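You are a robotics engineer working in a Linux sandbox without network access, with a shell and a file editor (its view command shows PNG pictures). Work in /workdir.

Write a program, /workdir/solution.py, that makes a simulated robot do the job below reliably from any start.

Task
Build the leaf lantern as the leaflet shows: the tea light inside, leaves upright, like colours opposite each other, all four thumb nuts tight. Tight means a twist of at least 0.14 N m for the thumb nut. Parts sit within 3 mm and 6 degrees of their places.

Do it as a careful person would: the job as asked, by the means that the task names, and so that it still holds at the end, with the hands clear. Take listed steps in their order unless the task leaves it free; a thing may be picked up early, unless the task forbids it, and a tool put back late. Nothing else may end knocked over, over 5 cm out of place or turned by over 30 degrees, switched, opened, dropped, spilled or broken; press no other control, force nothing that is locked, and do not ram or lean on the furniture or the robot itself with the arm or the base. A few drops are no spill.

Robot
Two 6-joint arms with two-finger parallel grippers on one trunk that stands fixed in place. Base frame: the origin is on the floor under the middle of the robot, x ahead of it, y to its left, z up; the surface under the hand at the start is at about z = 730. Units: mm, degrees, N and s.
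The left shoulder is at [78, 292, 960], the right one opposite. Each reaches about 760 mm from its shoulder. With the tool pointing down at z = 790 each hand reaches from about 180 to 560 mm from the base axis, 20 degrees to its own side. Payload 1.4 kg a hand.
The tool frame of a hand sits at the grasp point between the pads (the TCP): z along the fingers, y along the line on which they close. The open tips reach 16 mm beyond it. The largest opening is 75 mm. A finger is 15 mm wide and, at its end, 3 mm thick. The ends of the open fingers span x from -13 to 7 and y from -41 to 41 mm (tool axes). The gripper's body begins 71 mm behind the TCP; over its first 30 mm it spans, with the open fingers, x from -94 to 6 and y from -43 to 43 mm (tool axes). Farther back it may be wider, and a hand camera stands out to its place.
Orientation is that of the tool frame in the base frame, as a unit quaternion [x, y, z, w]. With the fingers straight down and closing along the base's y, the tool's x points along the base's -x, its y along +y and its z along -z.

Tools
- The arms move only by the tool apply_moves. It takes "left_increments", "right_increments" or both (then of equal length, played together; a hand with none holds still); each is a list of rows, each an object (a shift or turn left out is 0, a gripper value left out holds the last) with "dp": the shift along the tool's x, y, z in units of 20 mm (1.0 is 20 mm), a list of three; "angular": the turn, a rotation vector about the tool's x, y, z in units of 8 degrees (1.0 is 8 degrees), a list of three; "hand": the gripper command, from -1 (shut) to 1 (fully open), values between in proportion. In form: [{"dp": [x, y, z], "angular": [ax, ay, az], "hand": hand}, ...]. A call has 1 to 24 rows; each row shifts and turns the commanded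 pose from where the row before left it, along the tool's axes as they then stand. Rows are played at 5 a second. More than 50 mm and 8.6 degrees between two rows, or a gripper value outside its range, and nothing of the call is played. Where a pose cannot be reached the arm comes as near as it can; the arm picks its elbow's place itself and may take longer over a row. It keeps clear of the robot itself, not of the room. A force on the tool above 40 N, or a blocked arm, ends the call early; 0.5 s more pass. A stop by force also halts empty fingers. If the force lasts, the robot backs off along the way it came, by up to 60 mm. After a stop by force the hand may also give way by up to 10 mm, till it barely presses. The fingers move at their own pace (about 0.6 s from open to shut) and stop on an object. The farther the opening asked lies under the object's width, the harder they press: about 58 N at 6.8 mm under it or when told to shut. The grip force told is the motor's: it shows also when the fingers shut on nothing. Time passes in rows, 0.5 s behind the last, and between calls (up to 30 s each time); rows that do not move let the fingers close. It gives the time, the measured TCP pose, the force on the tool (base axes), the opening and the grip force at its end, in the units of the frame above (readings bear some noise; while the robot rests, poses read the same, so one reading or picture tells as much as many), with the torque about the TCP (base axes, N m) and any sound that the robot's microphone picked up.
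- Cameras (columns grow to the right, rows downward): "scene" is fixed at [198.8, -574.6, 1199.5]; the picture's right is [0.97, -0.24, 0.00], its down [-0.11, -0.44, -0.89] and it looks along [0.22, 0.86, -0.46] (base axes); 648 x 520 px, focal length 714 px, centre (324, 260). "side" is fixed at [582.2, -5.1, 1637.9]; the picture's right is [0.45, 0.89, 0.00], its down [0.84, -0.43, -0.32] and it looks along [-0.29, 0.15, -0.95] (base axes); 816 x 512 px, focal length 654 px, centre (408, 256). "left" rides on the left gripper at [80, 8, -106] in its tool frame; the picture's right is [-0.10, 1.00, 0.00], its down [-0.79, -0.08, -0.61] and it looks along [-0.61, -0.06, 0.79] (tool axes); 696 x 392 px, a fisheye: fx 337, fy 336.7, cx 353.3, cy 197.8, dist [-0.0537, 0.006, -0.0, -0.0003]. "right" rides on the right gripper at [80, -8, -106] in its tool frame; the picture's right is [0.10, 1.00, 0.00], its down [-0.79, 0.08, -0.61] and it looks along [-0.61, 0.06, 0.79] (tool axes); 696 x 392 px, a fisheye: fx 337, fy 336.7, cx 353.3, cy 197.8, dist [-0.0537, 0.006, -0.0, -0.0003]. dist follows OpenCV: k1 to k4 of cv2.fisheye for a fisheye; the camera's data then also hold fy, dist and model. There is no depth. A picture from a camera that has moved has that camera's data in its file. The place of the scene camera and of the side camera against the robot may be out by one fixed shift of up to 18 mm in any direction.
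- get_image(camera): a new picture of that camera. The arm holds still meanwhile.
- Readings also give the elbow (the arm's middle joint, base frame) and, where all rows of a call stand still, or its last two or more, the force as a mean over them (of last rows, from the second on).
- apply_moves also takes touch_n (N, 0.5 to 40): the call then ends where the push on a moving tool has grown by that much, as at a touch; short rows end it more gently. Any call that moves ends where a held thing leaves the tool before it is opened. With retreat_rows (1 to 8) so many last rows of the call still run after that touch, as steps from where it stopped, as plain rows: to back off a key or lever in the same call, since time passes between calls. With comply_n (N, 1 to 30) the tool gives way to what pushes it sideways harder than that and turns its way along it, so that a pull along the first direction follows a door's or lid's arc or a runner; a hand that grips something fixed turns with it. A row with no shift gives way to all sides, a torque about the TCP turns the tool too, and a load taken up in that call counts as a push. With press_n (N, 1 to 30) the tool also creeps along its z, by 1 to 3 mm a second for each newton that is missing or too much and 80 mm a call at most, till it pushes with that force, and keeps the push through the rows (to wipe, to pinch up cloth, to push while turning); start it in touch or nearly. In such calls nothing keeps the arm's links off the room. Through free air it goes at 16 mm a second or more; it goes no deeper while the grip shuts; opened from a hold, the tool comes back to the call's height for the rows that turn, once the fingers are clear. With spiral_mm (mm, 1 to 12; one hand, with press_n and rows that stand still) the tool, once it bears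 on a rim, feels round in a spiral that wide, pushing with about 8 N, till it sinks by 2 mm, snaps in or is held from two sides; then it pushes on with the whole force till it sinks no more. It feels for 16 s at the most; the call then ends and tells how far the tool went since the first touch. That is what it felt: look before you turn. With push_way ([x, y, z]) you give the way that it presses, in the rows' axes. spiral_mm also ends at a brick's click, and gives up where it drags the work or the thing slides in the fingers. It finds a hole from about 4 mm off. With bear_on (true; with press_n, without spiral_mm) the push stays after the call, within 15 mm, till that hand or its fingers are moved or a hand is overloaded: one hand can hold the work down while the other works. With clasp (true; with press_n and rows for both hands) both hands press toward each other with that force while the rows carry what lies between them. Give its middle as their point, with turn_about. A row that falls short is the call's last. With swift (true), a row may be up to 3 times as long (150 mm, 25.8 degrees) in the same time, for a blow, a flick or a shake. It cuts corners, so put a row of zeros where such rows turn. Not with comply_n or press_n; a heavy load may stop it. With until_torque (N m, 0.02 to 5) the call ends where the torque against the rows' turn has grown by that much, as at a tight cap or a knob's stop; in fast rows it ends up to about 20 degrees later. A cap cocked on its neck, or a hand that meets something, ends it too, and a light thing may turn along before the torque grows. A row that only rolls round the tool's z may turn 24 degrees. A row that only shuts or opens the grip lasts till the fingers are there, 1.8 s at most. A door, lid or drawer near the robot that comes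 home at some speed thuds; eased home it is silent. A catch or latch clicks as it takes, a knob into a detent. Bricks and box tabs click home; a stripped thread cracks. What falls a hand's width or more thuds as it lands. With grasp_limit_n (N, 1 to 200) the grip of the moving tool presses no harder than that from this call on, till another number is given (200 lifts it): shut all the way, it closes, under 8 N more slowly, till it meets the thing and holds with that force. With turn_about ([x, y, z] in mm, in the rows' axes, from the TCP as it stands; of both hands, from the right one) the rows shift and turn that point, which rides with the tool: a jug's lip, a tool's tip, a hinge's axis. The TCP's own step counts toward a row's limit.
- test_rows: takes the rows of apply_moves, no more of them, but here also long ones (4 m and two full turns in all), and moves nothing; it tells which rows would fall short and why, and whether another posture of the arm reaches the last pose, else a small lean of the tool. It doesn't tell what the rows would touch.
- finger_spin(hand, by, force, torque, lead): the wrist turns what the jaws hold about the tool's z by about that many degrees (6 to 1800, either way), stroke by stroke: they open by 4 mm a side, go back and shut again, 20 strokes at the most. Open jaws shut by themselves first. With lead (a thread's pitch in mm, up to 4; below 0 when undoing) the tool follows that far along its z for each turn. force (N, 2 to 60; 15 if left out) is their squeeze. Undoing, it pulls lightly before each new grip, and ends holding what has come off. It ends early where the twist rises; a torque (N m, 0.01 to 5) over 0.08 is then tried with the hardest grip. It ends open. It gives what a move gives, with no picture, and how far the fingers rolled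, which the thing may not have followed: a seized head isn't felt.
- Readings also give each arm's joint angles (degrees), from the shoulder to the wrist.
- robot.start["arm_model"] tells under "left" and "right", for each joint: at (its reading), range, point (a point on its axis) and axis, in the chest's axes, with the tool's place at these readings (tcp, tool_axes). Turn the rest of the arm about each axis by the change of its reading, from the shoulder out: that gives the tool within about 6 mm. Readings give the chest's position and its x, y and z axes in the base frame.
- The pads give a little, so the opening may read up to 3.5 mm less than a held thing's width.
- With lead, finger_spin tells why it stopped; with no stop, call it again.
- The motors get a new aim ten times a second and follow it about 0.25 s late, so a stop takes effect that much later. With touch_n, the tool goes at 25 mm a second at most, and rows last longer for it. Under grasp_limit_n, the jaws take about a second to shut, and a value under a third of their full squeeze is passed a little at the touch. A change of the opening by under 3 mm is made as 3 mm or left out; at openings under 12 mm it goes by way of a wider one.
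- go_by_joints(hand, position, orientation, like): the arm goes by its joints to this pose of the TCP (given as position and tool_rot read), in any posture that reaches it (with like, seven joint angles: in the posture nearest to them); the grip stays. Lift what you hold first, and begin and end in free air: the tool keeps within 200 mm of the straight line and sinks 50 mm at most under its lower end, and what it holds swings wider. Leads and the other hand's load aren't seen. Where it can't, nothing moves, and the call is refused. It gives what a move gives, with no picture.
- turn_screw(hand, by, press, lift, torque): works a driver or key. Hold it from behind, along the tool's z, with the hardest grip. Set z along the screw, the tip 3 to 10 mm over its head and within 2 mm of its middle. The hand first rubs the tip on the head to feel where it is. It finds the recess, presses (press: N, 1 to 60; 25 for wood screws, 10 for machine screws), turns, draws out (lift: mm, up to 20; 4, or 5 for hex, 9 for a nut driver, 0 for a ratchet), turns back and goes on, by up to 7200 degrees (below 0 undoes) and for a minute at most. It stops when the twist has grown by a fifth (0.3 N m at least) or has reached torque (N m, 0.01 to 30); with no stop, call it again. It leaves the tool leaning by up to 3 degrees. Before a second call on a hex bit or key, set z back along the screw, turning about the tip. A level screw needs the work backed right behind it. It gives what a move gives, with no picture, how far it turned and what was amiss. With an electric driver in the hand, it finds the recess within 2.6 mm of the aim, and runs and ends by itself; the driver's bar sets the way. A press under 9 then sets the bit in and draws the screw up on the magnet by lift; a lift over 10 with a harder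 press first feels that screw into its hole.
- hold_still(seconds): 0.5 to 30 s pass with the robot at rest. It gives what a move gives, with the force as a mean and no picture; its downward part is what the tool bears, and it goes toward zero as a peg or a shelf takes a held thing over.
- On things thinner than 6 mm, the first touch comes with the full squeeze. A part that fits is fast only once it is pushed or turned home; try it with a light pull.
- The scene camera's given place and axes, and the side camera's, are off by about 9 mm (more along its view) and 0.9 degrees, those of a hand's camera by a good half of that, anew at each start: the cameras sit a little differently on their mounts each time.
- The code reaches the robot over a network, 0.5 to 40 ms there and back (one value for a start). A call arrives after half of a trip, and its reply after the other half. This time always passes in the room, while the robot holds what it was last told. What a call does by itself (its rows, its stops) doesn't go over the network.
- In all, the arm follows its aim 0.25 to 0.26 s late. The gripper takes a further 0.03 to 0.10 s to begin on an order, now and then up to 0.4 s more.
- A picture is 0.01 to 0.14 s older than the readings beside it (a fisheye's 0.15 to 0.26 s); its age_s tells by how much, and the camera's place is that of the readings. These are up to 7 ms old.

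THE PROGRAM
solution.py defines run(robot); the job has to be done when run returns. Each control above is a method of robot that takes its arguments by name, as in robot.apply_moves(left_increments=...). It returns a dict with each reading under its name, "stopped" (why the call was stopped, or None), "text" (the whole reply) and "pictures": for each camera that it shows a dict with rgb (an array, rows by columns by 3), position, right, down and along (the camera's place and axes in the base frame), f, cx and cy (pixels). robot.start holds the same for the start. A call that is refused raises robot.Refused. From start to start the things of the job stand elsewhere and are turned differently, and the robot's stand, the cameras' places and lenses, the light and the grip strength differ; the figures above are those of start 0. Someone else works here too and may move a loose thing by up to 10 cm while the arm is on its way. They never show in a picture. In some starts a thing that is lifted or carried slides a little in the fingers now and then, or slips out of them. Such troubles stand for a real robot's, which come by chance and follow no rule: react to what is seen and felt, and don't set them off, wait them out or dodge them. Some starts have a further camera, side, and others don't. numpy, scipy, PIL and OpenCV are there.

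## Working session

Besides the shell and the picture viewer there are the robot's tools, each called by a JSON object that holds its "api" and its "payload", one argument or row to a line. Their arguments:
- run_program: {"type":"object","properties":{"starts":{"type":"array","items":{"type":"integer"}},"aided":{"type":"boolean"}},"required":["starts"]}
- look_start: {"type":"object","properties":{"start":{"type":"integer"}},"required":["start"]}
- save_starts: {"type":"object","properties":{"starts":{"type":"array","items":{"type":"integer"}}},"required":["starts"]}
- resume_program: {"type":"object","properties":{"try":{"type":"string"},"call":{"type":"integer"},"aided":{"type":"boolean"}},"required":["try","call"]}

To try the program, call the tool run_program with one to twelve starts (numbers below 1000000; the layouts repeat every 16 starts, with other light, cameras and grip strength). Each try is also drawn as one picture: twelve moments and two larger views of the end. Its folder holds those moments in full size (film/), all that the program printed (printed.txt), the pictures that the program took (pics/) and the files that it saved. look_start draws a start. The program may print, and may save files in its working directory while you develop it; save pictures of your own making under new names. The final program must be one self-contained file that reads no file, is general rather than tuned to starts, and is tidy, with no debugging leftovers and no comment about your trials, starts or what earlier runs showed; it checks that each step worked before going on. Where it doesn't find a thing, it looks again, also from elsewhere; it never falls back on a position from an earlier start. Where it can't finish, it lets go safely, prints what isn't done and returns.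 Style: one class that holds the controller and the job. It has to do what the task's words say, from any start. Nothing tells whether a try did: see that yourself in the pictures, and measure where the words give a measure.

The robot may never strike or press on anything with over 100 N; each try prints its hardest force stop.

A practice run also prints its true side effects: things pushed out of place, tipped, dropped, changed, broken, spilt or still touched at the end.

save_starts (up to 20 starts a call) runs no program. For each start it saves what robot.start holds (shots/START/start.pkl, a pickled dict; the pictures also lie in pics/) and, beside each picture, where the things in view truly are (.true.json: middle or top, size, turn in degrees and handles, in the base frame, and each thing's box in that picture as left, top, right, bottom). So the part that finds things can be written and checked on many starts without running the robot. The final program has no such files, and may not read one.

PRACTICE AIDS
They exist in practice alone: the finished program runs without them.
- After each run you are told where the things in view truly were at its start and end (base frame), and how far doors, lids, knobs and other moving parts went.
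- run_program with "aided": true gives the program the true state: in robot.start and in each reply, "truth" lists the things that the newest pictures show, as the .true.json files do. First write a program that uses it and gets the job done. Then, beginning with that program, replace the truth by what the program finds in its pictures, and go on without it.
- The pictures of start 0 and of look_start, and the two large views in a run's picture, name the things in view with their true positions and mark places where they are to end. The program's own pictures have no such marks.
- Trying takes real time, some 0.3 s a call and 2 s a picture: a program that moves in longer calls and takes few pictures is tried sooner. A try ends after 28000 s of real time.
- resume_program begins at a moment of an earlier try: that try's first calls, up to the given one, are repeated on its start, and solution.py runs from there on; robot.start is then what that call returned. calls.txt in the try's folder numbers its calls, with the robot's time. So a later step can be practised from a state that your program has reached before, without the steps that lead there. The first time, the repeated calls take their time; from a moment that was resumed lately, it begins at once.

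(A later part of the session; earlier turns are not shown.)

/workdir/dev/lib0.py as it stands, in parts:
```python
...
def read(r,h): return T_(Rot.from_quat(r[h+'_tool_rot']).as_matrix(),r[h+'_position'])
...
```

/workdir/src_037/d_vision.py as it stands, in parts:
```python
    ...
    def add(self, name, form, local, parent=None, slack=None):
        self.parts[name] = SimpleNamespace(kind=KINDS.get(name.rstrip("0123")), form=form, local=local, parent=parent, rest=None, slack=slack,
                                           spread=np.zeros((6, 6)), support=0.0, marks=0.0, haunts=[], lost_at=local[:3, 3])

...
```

```bash
cd /workdir; cat src/d_vision.py src/z_run.py; sh dev/mk.sh; wc solution.py; awk 'length>130' solution.py | wc -l; awk 'length>140' solution.py | wc -l; awk 'length>150' solution.py | wc -l; python - <<'EOF'
import ast,re
s=open('solution.py').read(); t=ast.parse(s)
names=set()
for n in ast.walk(t):
    if isinstance(n,(ast.FunctionDef,ast.ClassDef)): names.add(n.name)
    if isinstance(n,ast.FunctionDef):
        args=[a.arg for a in n.args.args+n.args.kwonlyargs]
        used={m.id for m in ast.walk(n) if isinstance(m,ast.Name) and isinstance(m.ctx,ast.Load)}
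        stored={m.id for m in ast.walk(n) if isinstance(m,ast.Name) and isinstance(m.ctx,ast.Store)}
        for a in set(args)|stored:
            if a not in used and a not in('self','_'): print('unused local',n.name,a)
for n in t.body:
    if isinstance(n,ast.Assign):
        for m in ast.walk(n):
            if isinstance(m,ast.Name) and isinstance(m.ctx,ast.Store): names.add(m.id)
    if isinstance(n,(ast.Import,ast.ImportFrom)): names|={a.asname or a.name for a in n.names}
for n in sorted(names):
    if len(re.findall(r'\b'+n+r'\b',s))<2: print('unused',n)
EOF
```

```text
    # ------------------------------------------------------------------------ seeing

    def add(self, name, form, local, parent=None, slack=None):
        self.parts[name] = SimpleNamespace(kind=KINDS.get(name.rstrip("0123")), form=form, local=local, parent=parent, rest=None, slack=slack,
                                           spread=np.zeros((6, 6)), support=0.0, marks=0.0, haunts=[], lost_at=local[:3, 3])

    def chain(self, name):
        while name:
            yield name
            name = self.parts[name].parent

    def family(self, name):
        """The part and all that moves with it."""
        return [other for other in self.parts if name in self.chain(other)]

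    def where(self, name):
        frame = np.eye(4)
        for link in self.chain(name):
            frame = self.parts[link].local @ frame
        return frame

    def attach(self, name, parent):
        """From now on the part moves with that parent."""
        part = self.parts[name]
        part.local, part.parent = inverse(self.where(parent)) @ self.where(name), parent

    def eye(self, view):
        return self.where(view.hand) @ self.arms[view.hand].mount if view.hand else view.eye

    def silhouette(self, view, names, margin):
        """The pixels that these parts cover, with a margin."""
        covered = np.zeros(view.inside.shape, np.uint8)
        for name in names:
            for body in self.parts[name].form.solids:
                points = place(inverse(self.eye(view)) @ self.where(name), body.points)
                points = (points[:, None, None] + np.linspace(0, 1, 5)[:, None] * (points[:, None] - points[:, None, None])).reshape(-1, 3)
                points = points[points[:, 2] > 0.3 * length(points)]
                if len(points) > 2:
                    cv2.fillConvexPoly(covered, cv2.convexHull(project(view.lens, points).astype(np.int32)), 1)
        return cv2.dilate(covered, np.ones((2 * margin + 1,) * 2)) > 0

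    def freeze(self, view):
        """Keeps a view good for later, when its hand has moved on."""
        view.inside = (cv2.erode(view.inside.astype(np.uint8), np.ones((7, 7))) > 0) & ~self.silhouette(view, HANDS, 3)
        view.eye, view.hand = self.eye(view), None
        return view

    @staticmethod
    def develop(hand, picture):
        rgb = picture["rgb"].astype(np.float32)
        rows, columns = np.indices(rgb.shape[:2])
        inside = np.hypot(columns - picture["cx"], rows - picture["cy"]) < 0.99 * picture["f"]
        inside[:3], inside[-3:], inside[:, :3], inside[:, -3:] = False, False, False, False
        smooth = cv2.blur(rgb, (2, 1))
        return SimpleNamespace(hand=hand, lens=picture, rgb=rgb, inside=inside, grain=np.median(length(smooth[:, 2:] - smooth[:, :-2])[inside[:, 1:-1]]))

    def in_sight(self, view, points, through=None):
        """Pixels of the points, and which of them the picture shows, if it could see through that part."""
        eye = self.eye(view)
        pixels = project(view.lens, place(inverse(eye), points))
        height, width = view.inside.shape
        cells = np.clip(pixels.round().astype(int), 0, [width - 1, height - 1])
        shown = view.inside[cells[:, 1], cells[:, 0]]
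        for name, part in self.parts.items():
            if name in HANDS and not view.hand or name == through:
                continue
            frame = inverse(self.where(name))
            rest = np.nonzero(shown)[0]
            local, origin = place(frame, points[rest]), place(frame, eye[:3, 3])
            blocked = hidden(part.form, origin, local, -0.4)
            if name in HANDS:
                near = length(local) < 40
                blocked |= ~near & hidden(part.form, origin, local, 1.5)
            shown[rest[blocked]] = False
        return pixels, shown

    def dark_behind(self, view, points):
        """Which of the points are seen against a black thing."""
        eye, result = self.eye(view)[:3, 3], np.zeros(len(points), bool)
        for name, part in self.parts.items():
            if part.form.dark and name not in PANES and (view.hand or name not in HANDS):
                frame = inverse(self.where(name))
                result |= hidden(part.form, place(frame, eye), place(frame, points + 300 * unit(points - eye)), -0.4)
        return result

    def match(self, view, names, reach):
        """Pairs the samples on the outlines of these parts with edges found within reach pixels."""
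        eye = self.eye(view)
        rows, owners = [], []
        for name in names:
            frame, form = self.where(name), self.parts[name].form
            points, tangents, outward, dark = outline(form, place(inverse(frame), eye[:3, 3]))
            rows.append(np.hstack([points, place(frame, points), tangents @ frame[:3, :3].T, outward @ frame[:3, :3].T, dark[:, None]]))
            owners += [name] * len(points)
        rows, owners = np.vstack(rows), np.array(owners)
        pixels, shown = self.in_sight(view, rows[:, 3:6])
        local, points, tangents, outward, dark = np.split(rows[shown], [3, 6, 9, 12], 1)
        pixels, owners, dark = pixels[shown], owners[shown], dark[:, 0] > 0
        if not len(pixels):
            return None
        along, outside = (project(view.lens, place(inverse(eye), points + 0.2 * way)) - pixels for way in (tangents, outward))
        density = np.minimum(length(along) / 0.2, 1.0)
        along = unit(along)
        across = along[:, ::-1] * [1, -1]
        across[(across * outside).sum(1) < 0] *= -1
        crease = length(outward) == 0
        crease[dark] |= self.dark_behind(view, points[dark] + 1.2 * unit(outward[dark])) & (length(outward[dark]) > 0.01)

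        # A crease close beside another edge would be mistaken for it.
        a, b = cKDTree(pixels).query_pairs(max(3.5, min(reach, 6)), output_type="ndarray").T
        beside = (np.abs((along[a] * along[b]).sum(1)) > 0.9) & (np.abs(((pixels[a] - pixels[b]) * across[a]).sum(1)) > 0.6)
        crowded = np.zeros(len(pixels), bool)
        crowded[a[beside]] = crowded[b[beside]] = True

        steps = np.arange(-reach - 1.25, reach + 1.3, 0.5)
        profile = 0
        for slide in (-0.8, 0, 0.8):
            spots = (pixels[:, None] + steps[:, None] * across[:, None] + slide * along[:, None]).astype(np.float32)
            profile = profile + cv2.remap(view.rgb, spots, None, cv2.INTER_CUBIC, borderMode=cv2.BORDER_REPLICATE) / 3
        light = (np.maximum(profile, 0) / 255) ** 2.2
        change = profile[:, 3:] - profile[:, :-3]
        slope, contrast = length(light[:, 3:] - light[:, :-3]), length(change)[:, 1:-1]
        offsets = (steps[3:] + steps[:-3])[1:-1] / 2
        peak = (slope[:, 1:-1] >= slope[:, :-2]) & (slope[:, 1:-1] > slope[:, 2:])
        brighter = np.maximum(change[..., 0], change[..., 0] - change[..., 2])[:, 1:-1] > 0
        peak &= np.where((dark & ~crease)[:, None], brighter | (contrast < 15), True)
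        peak &= np.where((dark & crease)[:, None], contrast < 60, True)
        score = peak * np.sqrt(contrast) * np.exp(-0.5 * (offsets / reach) ** 2)
        index, best = np.arange(len(pixels)), score.argmax(1)
        low, top, high = (slope[index, best + k] for k in range(3))
        offset = offsets[best] + 0.25 * (low - high) / np.minimum(low - 2 * top + high, -1e-9)
        strength = np.where(score.max(1) > 0, contrast[index, best], 0)
        usable = ~(crease & crowded)
        weight = usable * (strength > max(5, 2 * view.grain)) * density * np.minimum(strength / 20, 1) ** 2
        return SimpleNamespace(view=view, owners=owners, local=local, across=across, weight=weight, telling=usable * density * ~crease,
                               pixels=pixels + np.clip(offset, -reach - 1, reach + 1)[:, None] * across)

    def misfit(self, marks, free):
        """Distances from the outlines to their edges, in pixels, and how they change with the free poses."""
        eye = self.eye(marks.view)
        points = np.zeros_like(marks.local)
        links = {}
        for name in set(marks.owners):
            own = marks.owners == name
            points[own] = place(self.where(name), marks.local[own])
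            for link in self.chain(name):
                links[link] = links.get(link, 0) + own
        links[marks.view.hand] = links.get(marks.view.hand, 0) - np.ones(len(points))
        pixels = project(marks.view.lens, place(inverse(eye), points + np.vstack([np.zeros(3), 0.01 * np.eye(3)])[:, None]))
        errors = ((pixels - marks.pixels) * marks.across).sum(-1)
        gradient = (errors[1:] - errors[0]).T / 0.01
        jacobian = np.zeros((len(points), len(free), 6))
        for slot, name in enumerate(free):
            if name in links:
                frame = self.where(name)
                pull = gradient @ frame[:3, :3] * links[name][:, None]
                jacobian[:, slot] = np.hstack([pull, np.radians(np.cross(place(inverse(frame), points), pull))])
        return errors[0], jacobian.reshape(len(points), -1)

    def fit(self, views, priors, names, reaches):
        """Moves parts and hands until the outlines of the named parts lie on the edges in the pictures.

        priors gives, for each one that may move, its likeliest pose and the covariance of that."""
        stiffness = block_diag(*[np.linalg.inv(spread) for _, spread in priors.values()])
        for reach in reaches:
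            found = [marks for marks in (self.match(view, names, reach) for view in views) if marks]
            tolerance = max(0.5, reach / 4)
            for _ in range(3):
                normal = stiffness.copy()
                pull = stiffness @ np.concatenate([twist_between(mean, self.parts[name].local) for name, (mean, _) in priors.items()])
                for marks in found:
                    errors, jacobian = self.misfit(marks, priors)
                    weight = marks.weight / (1 + (errors / tolerance) ** 2) ** 1.5 / (1.5 * tolerance) ** 2
                    normal += jacobian.T @ (jacobian * weight[:, None])
                    pull += jacobian.T @ (weight * errors)
                for name, step in zip(priors, np.linalg.solve(normal, -pull).reshape(-1, 6)):
                    self.parts[name].local = nudged(self.parts[name].local, step)
        spread = np.linalg.inv(normal)
        for slot, name in enumerate(priors):
            self.parts[name].spread = spread[6 * slot:6 * slot + 6, 6 * slot:6 * slot + 6]
        agreed = [(marks, (np.abs(self.misfit(marks, priors)[0]) < 1.0) & (marks.weight > 0)) for marks in found]
        for name in names:
            part = self.parts[name]
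            part.marks = sum((marks.telling * (marks.owners == name)).sum() for marks in found)
            part.support = sum((marks.telling * good * (marks.owners == name)).sum() for marks, good in agreed) / max(part.marks, 1e-9)
        return found

    def snap(self, hand):
        return self.develop(hand, self.robot.get_image(camera=hand)["pictures"][hand])

    def study(self, views, names, reaches=(6, 3, 2), slack=None):
        """Fits the hands and the named parts to the views, and teaches the arms' models what that shows."""
        hands = [view.hand for view in views if view.hand]
        priors = {hand: self.expected(hand) for hand in hands}
        for name in names:
            part = self.parts[name]
            give = (slack or {}).get(name, part.slack)
            held = part.parent in HANDS
            if held and name in POSTS + PANES:
                part.local = inverse(centred(inverse(part.local), True))
            priors[name] = (part.local if part.rest is None else part.rest,
                            carried_spread(inverse(part.local) @ pose(PAD) if held else np.eye(4), give))
        found = self.fit(views, priors, ["board", *names], reaches)
        if self.parts["board"].support < 0.65 and self.follow_board(views, priors, names):
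            priors.update({hand: self.expected(hand) for hand in hands})
            found = self.fit(views, priors, ["board", *names], reaches)
        if self.parts["board"].support > 0.55:
            for hand in hands:
                self.learn(hand, *priors[hand])
        return found

    def follow_board(self, views, priors, names):
        """The board lies loose on the table. Where it fits badly, sees whether it has slid, and returns whether so."""
        board = self.parts["board"]
        if board.marks < 40:
            return False
        kept = {name: copy(part) for name, part in self.parts.items()}
        self.note(self.reply)
        self.fit(views, {"board": (board.local, np.diag(np.square([8, 8, 0.3, 0.1, 0.1, 1.5])))}, ["board"], (24, 16, 10, 6, 3, 2))
        slide = inverse(upright([*board.local[:2, 3], 0], yaw_of(board.local)))
        slid = board.support > 0.85 and np.diag(board.spread)[:2].max() < 1
        for name, part in kept.items():
            vars(self.parts[name]).update(vars(part))
        if slid:
            for arm in self.arms.values():
                arm.stand = slide @ arm.stand
            self.parts["platform"].local = slide @ self.parts["platform"].local
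            self.note(self.reply)
            for name in names:
                self.parts[name].local = priors[name][0]
        return slid

    def agreement(self, name):
        """Share of the outlines of a part and its family that lay on edges at the last fit, and how much of them was in sight."""
        parts = [self.parts[other] for other in self.family(name)]
        marks = sum(part.marks for part in parts)
        return sum(part.support * part.marks for part in parts) / max(marks, 1e-9), marks

    def regain(self, views, name, guesses, margin=0.1, least=0.6):
        """Tries other poses for a part that fits badly. Returns whether one was clearly better."""
        part = self.parts[name]
        spread = carried_spread(inverse(part.local) @ pose(PAD) if part.parent in HANDS else np.eye(4), 3 * np.array(part.slack))
        share, marks = self.agreement(name)
        best, before, enough = (share + margin, part.local), part.local, max(20, 0.6 * marks)
        for guess in guesses:
            part.local = guess
            self.fit(views, {name: (guess, spread)}, self.family(name), (8, 4, 2))
            share, marks = self.agreement(name)
            if share > max(best[0], least) and marks > enough:
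                best = (share, part.local)
        part.local = best[1]
        return part.local is not before


def run(robot):
    LanternBuilder(robot).work()
  2135  14379 120340 solution.py
78
31
9
unused __init__
unused run
```

```bash
cd /workdir; awk 'length>132 {print FILENAME":"FNR": "$0}' src/*.py | sed 's/^src\///' 
```

```text
a_geometry.py:212:     return (np.vstack([points[seen], *(axis + radius * wall for wall in walls)]), np.vstack([tangents[seen], np.tile(Z, (2 * len(axis), 1))]),
b1_kit.py:98:         pieces += solid([tip, knuckle, at(7, 0, 16), at(-8, 0, 16), at(-8, 3, 16), at(7, 0, -11.7), at(-29, 1, -11.7), at(-29, 6, -11.7)])
b1_kit.py:99:         pieces += solid([knuckle, at(7, 0, -11.7), at(-29, 1, -11.7), at(-29, 6, -11.7), *(at(x, y, -51) for x in (-70, 7) for y in (3, 24))])
b1_kit.py:140:     """The same for a grip as it was seen, with the part's axis midway between the pads and, if it is square, a face flat on them."""
b1_kit.py:143:     return pose(pads[:3, 3] - (pads[:3, 3] @ across) * across, turn(np.degrees(np.cross(pads[:3, 1], across))) @ pads[:3, :3]) @ pose(-PAD)
b1_kit.py:149:     return SimpleNamespace(edges=edges, height=height, radius=length(edges[:, :2]).max(), yaws=list(np.arange(0, symmetry, 2.5)) or [0.0])
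b1_kit.py:156:     frees it from where it stands; it looks the same after a turn of symmetry degrees; grips are pairs of a cost and a tool pose in its
b1_kit.py:157:     frame. When it has fallen, it rests at one of the leans, and is taken at a height among its waists. paint are points of its material."""
b1_kit.py:163:     return SimpleNamespace(form=form, skin=points, middle=middle, small=length(points - middle).max() < 40, title=title, material=material,
b1_kit.py:165:                            turns=[upright([0, 0, 0], yaw) for yaw in range(0, 360, symmetry)], stance=upright_stance, leans=(0, *leans), waists=waists)
b1_kit.py:181:     return shifted(lean, -min(place(lean, kind.skin)[:, 2].min(), place(lean @ tool, gripper_skin(kind.release))[:, 2].min() - 1.5) * Z)
b1_kit.py:185:     """A place for a part. From entry mm above, it is guided; it comes down from hover mm above; there it is turned by sweep degrees.
b1_kit.py:200:                   [(abs(t - 10) / 5, grip_above(5, t)) for t in (*TILTS, 25, 35)], stance(ring(18.3, 0, step=1), 16, 0), (90, 132), (8,),
b1_kit.py:212:     "nut": kind(nut_shape(), "thumb nut", "brass", (20, 35, 32), 45, 45, 15, [(abs(t - 10) / 4, grip_above(NUT_GRIP, t)) for t in TILTS],
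b2_arm.py:67:         (-3, opening / 2, 0, 19), (-15, opening / 2 + 5, -38, 30), (-60, opening / 2 + 5, -55, 30), (-15, 22, -85, 38), (-70, 22, -85, 38),
c_class.py:27:             ((270, 330, 950), -90, -10), ((250, 20, 945), -80, 0), ((340, 110, 930), -35, 20), ((300, 150, 950), 70, 0), ((300, 330, 950), 0, -5))
c_class.py:181:             cv2.fillConvexPoly(heights, cv2.convexHull((16 * (points[:, :2] + corner)[:, ::-1]).astype(np.int32)), points[:, 2].max(), shift=4)
c_class.py:208:             if self.headroom(bulk, [shifted(goal, height * Z)], skyline) > 10 or self.reach(hand, [shifted(goal, (height + 5) * Z)]) < 3:
d_vision.py:5:         self.parts[name] = SimpleNamespace(kind=KINDS.get(name.rstrip("0123")), form=form, local=local, parent=parent, rest=None, slack=slack,
d_vision.py:37:                 points = (points[:, None, None] + np.linspace(0, 1, 5)[:, None] * (points[:, None] - points[:, None, None])).reshape(-1, 3)
d_vision.py:56:         return SimpleNamespace(hand=hand, lens=picture, rgb=rgb, inside=inside, grain=np.median(length(smooth[:, 2:] - smooth[:, :-2])[inside[:, 1:-1]]))
d_vision.py:94:             rows.append(np.hstack([points, place(frame, points), tangents @ frame[:3, :3].T, outward @ frame[:3, :3].T, dark[:, None]]))
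d_vision.py:136:         return SimpleNamespace(view=view, owners=owners, local=local, across=across, weight=weight, telling=usable * density * ~crease,
d_vision.py:171:                 pull = stiffness @ np.concatenate([twist_between(mean, self.parts[name].local) for name, (mean, _) in priors.items()])
d_vision.py:186:             part.support = sum((marks.telling * good * (marks.owners == name)).sum() for marks, good in agreed) / max(part.marks, 1e-9)
e_find.py:10:         return SimpleNamespace(rgb=cv2.remap(view.rgb, pixels, None, cv2.INTER_LINEAR), inside=seen, pixels=pixels, grid=grid, cell=cell, frame=frame)
e_find.py:51:         score, middle = self.best_square(plan, [(kinds["mat"] + kinds["black"], 0, 70), (kinds["mat"], 70, 93), (kinds["wood"], 100, 120)],
e_find.py:76:             np.add.at(stencil, tuple((points[:, :2] / CELL + size).round().astype(int).T), -(tangents @ [1, 1j, 0]) ** 2 / len(points))
e_find.py:77:             scores.append(sum(cv2.filter2D(np.float32(share(edges)), -1, share(stencil), borderType=cv2.BORDER_CONSTANT) for share in (np.real, np.imag)))
e_find.py:99:                 cells = np.clip(project(view.lens, place(inverse(view.eye), points)).round().astype(int), 0, np.array(evidence.shape[::-1]) - 1)
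e_find.py:117:         trials = np.c_[chance.choice(cells[:, :2], count, p=odds / odds.sum()), chance.uniform(0, 360, count), chance.choice(kind.leans, count), np.zeros(count)]
e_find.py:119:         trials[:, :2] -= Rotation.from_euler("ZXZ", trials[:, 2:], degrees=True).apply(chance.choice(kind.paint - kind.middle, count))[:, :2]
e_find.py:125:                 others = trials + step * chance.normal(size=(kept, 5)) * (chance.random((kept, 5)) < 0.5) * [0.7, 0.7, 1, free, 2 * free]
e_find.py:137:         """Poses in which the edges in the views suggest a post lying flat: on the board, or dark on dark on the roof or the base."""
e_find.py:138:         ground, face = self.skyline(0), rim(rectangle(10, POST_HEIGHT / 2), 0, step=CELL) + rim(rectangle(2.2, POST_HEIGHT / 2), 0, step=CELL)
e_find.py:154:             return lying(None, shifted(flat, (heights[0] - points[:, 2].min()) * Z), (FLAT.reshape(2, 3) @ np.abs(rotation)).ravel())
e_find.py:158:         """Looks for a missing part in these views: where it has been, upright on the table, and lying anyhow. Returns whether it is found."""
e_find.py:160:         frames = [frame for _, frame in self.candidates(views, kind.stance, [0, 0], *(BOARD + 25)) if taken(frame[:3, 3]) < 5] if kind.stance else []
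e_find.py:164:         guesses = [(0.12, haunt) for haunt in part.haunts if all(length((self.where(haunt["parent"]) @ haunt["local"])[:3, 3] - twin) > 15 for twin in twins)]
e_find.py:172:             colours = np.concatenate([image[tuple(pixels[shown].round().astype(int).T[::-1])] for image, (pixels, shown) in zip(shows, sights)])
e_find.py:199:             options = [(self.strain(hand, goal, 0, 75, skylines), hand, goal) for hand in HANDS for distance, tilt in ((70, 0), (120, 12), (190, 28))
e_find.py:224:         points, total, weights = place(self.where(name), [[x, 0, z] for x in range(-18, 19, 3) for z in range(36, 76, 3)]), 0.0, 1e-9
g_plan.py:14:         failures = sum(length(twist_between(goal, barred) / [1, 1, 5, 0.3, 0.3, 0.3]) < 30 for other, barred in self.barred if other == hand)
g_plan.py:44:         """The hand and the grip that best take the part from where it is to the target seat; its cost is the limit if none does better."""
g_plan.py:57:                             best = SimpleNamespace(cost=cost + first + second, name=name, hand=hand, grip=spin @ grip, end=end, goal=end @ hold)
g_plan.py:63:         flips, spots = [np.eye(4), pose(POST_HEIGHT * Z, turn(X * 180))][:1 + (name in POSTS)], list(islice(self.free_spots(name), 20))
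g_plan.py:65:                        for rank, waist in enumerate(kind.waists) for tilt in range(-175, 180, 5) for yaw in ([0] if kind.small else [0, -12, 12, -22, 22]))
g_plan.py:74:                     if total < best.cost and any(self.best_turn(hand, name, taken, spot, skylines, kind.release)[0] < 12 for spot in spots):
g_plan.py:84:                     best = min(best, cost + self.best_turn(hand, name, grip, seat(frame, hover=kind.rise, parent=None), skylines, kind.opening)[0])
g_plan.py:110:                     for tilt in (10, 25, 40) for yaw in yaws[::2] for pin in [self.where("base") @ pose(spot) @ grip_above(2.5, tilt, yaw)]]
g_plan.py:111:             pins = [(cost, pin) for cost, pin in pins if cost < np.inf] + [(40, self.true_pose(OTHER[hand], mirrored(OTHER[hand], *REST)))]
g_plan.py:116:                 strains = np.c_[[self.strain(hand, goal, 20, 34, skylines) for goal in goals]] + np.where(gaps < 12, np.inf, np.maximum(35 - gaps, 0) / 5)
g_plan.py:118:                     costs = np.max([np.roll(strains, k, 0) for k in range(3 * flats + 1)], 0) + [cost for cost, _ in pins] + tilt / 10 + 30 / flats
g_plan.py:121:                         best = SimpleNamespace(cost=costs.min(), name=name, hand=hand, grip=grip, first=yaws[first], last=yaws[first] - 45 * flats,
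g_plan.py:131:         return np.vstack([place(frame, np.c_[rectangle(66, 66), np.full(4, 15)]) for frame in (pose(MAT), self.where("base"), site)])
g_plan.py:189:         spots = np.mgrid[radius + 12 - BOARD[0]:BOARD[0] - radius:16, radius + 12 - BOARD[1]:BOARD[1] - radius:16, 0:1].reshape(3, -1).T
g_plan.py:198:         """A free spot for the part, and the plan for taking it there. From there it is easily taken, to the onward seat if one is given."""
g_plan.py:206:                 self.parts[name] = SimpleNamespace(**dict(vars(part), local=plan.end if laid else upright(spot.frame[:3, 3], yaw_of(plan.end)), parent=None))
g_plan.py:210:                     cost = plan.cost + (self.plan(name, onward, best[0] - plan.cost).cost if onward else self.ease(name, self.where(name), later))
h_handle.py:25:             guesses += [upright([*frame[:2, 3], base.local[2, 3]], yaw_of(base.local) + wrap(yaw_of(frame) - yaw_of(base.local), 90))
h_handle.py:41:             guesses = [pose(PAD + drop * down, turn(angle * Y)) @ pose(-PAD) @ part.local for drop in (0, -4, 4, 8, 13) for angle in (0, -7, 7, -15, 15)]
h_handle.py:222:                 self.stand_by(OTHER[best.hand], work + [shifted(self.where(best.name) @ best.grip, height * Z) for height in (0, 60)])
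h_handle.py:232:         costs = np.array([cost - way @ (place(site, tool[:3, 3]) / 3 - place(base.local, tool[:3, 3]) / 4.5) for cost, tool in base.kind.grips])
i_nuts.py:15:         return [self.reading_for(plan.hand, self.on_nut(plan, yaw)) for yaw in np.linspace(first, last, int(abs(last - first) / step) + 2)]
i_nuts.py:20:         self.run_rows(plan.hand, [shifted(aim, -press * Z) for aim in self.round_rod(plan, first, last, 12)], rest=2, swing=12.4, swift=True)
i_nuts.py:22:         part.local = pose([*50 * np.sign(part.local[:2, 3]), max(part.local[2, 3] - PITCH * (first - last) / 360, NUT_DOWN)], part.local[:3, :3])
j_job.py:65:             if moving and self.in_lane([name], self.site) or self.ease(name, self.where(name), self.surroundings(name, self.site)) > 14:
```

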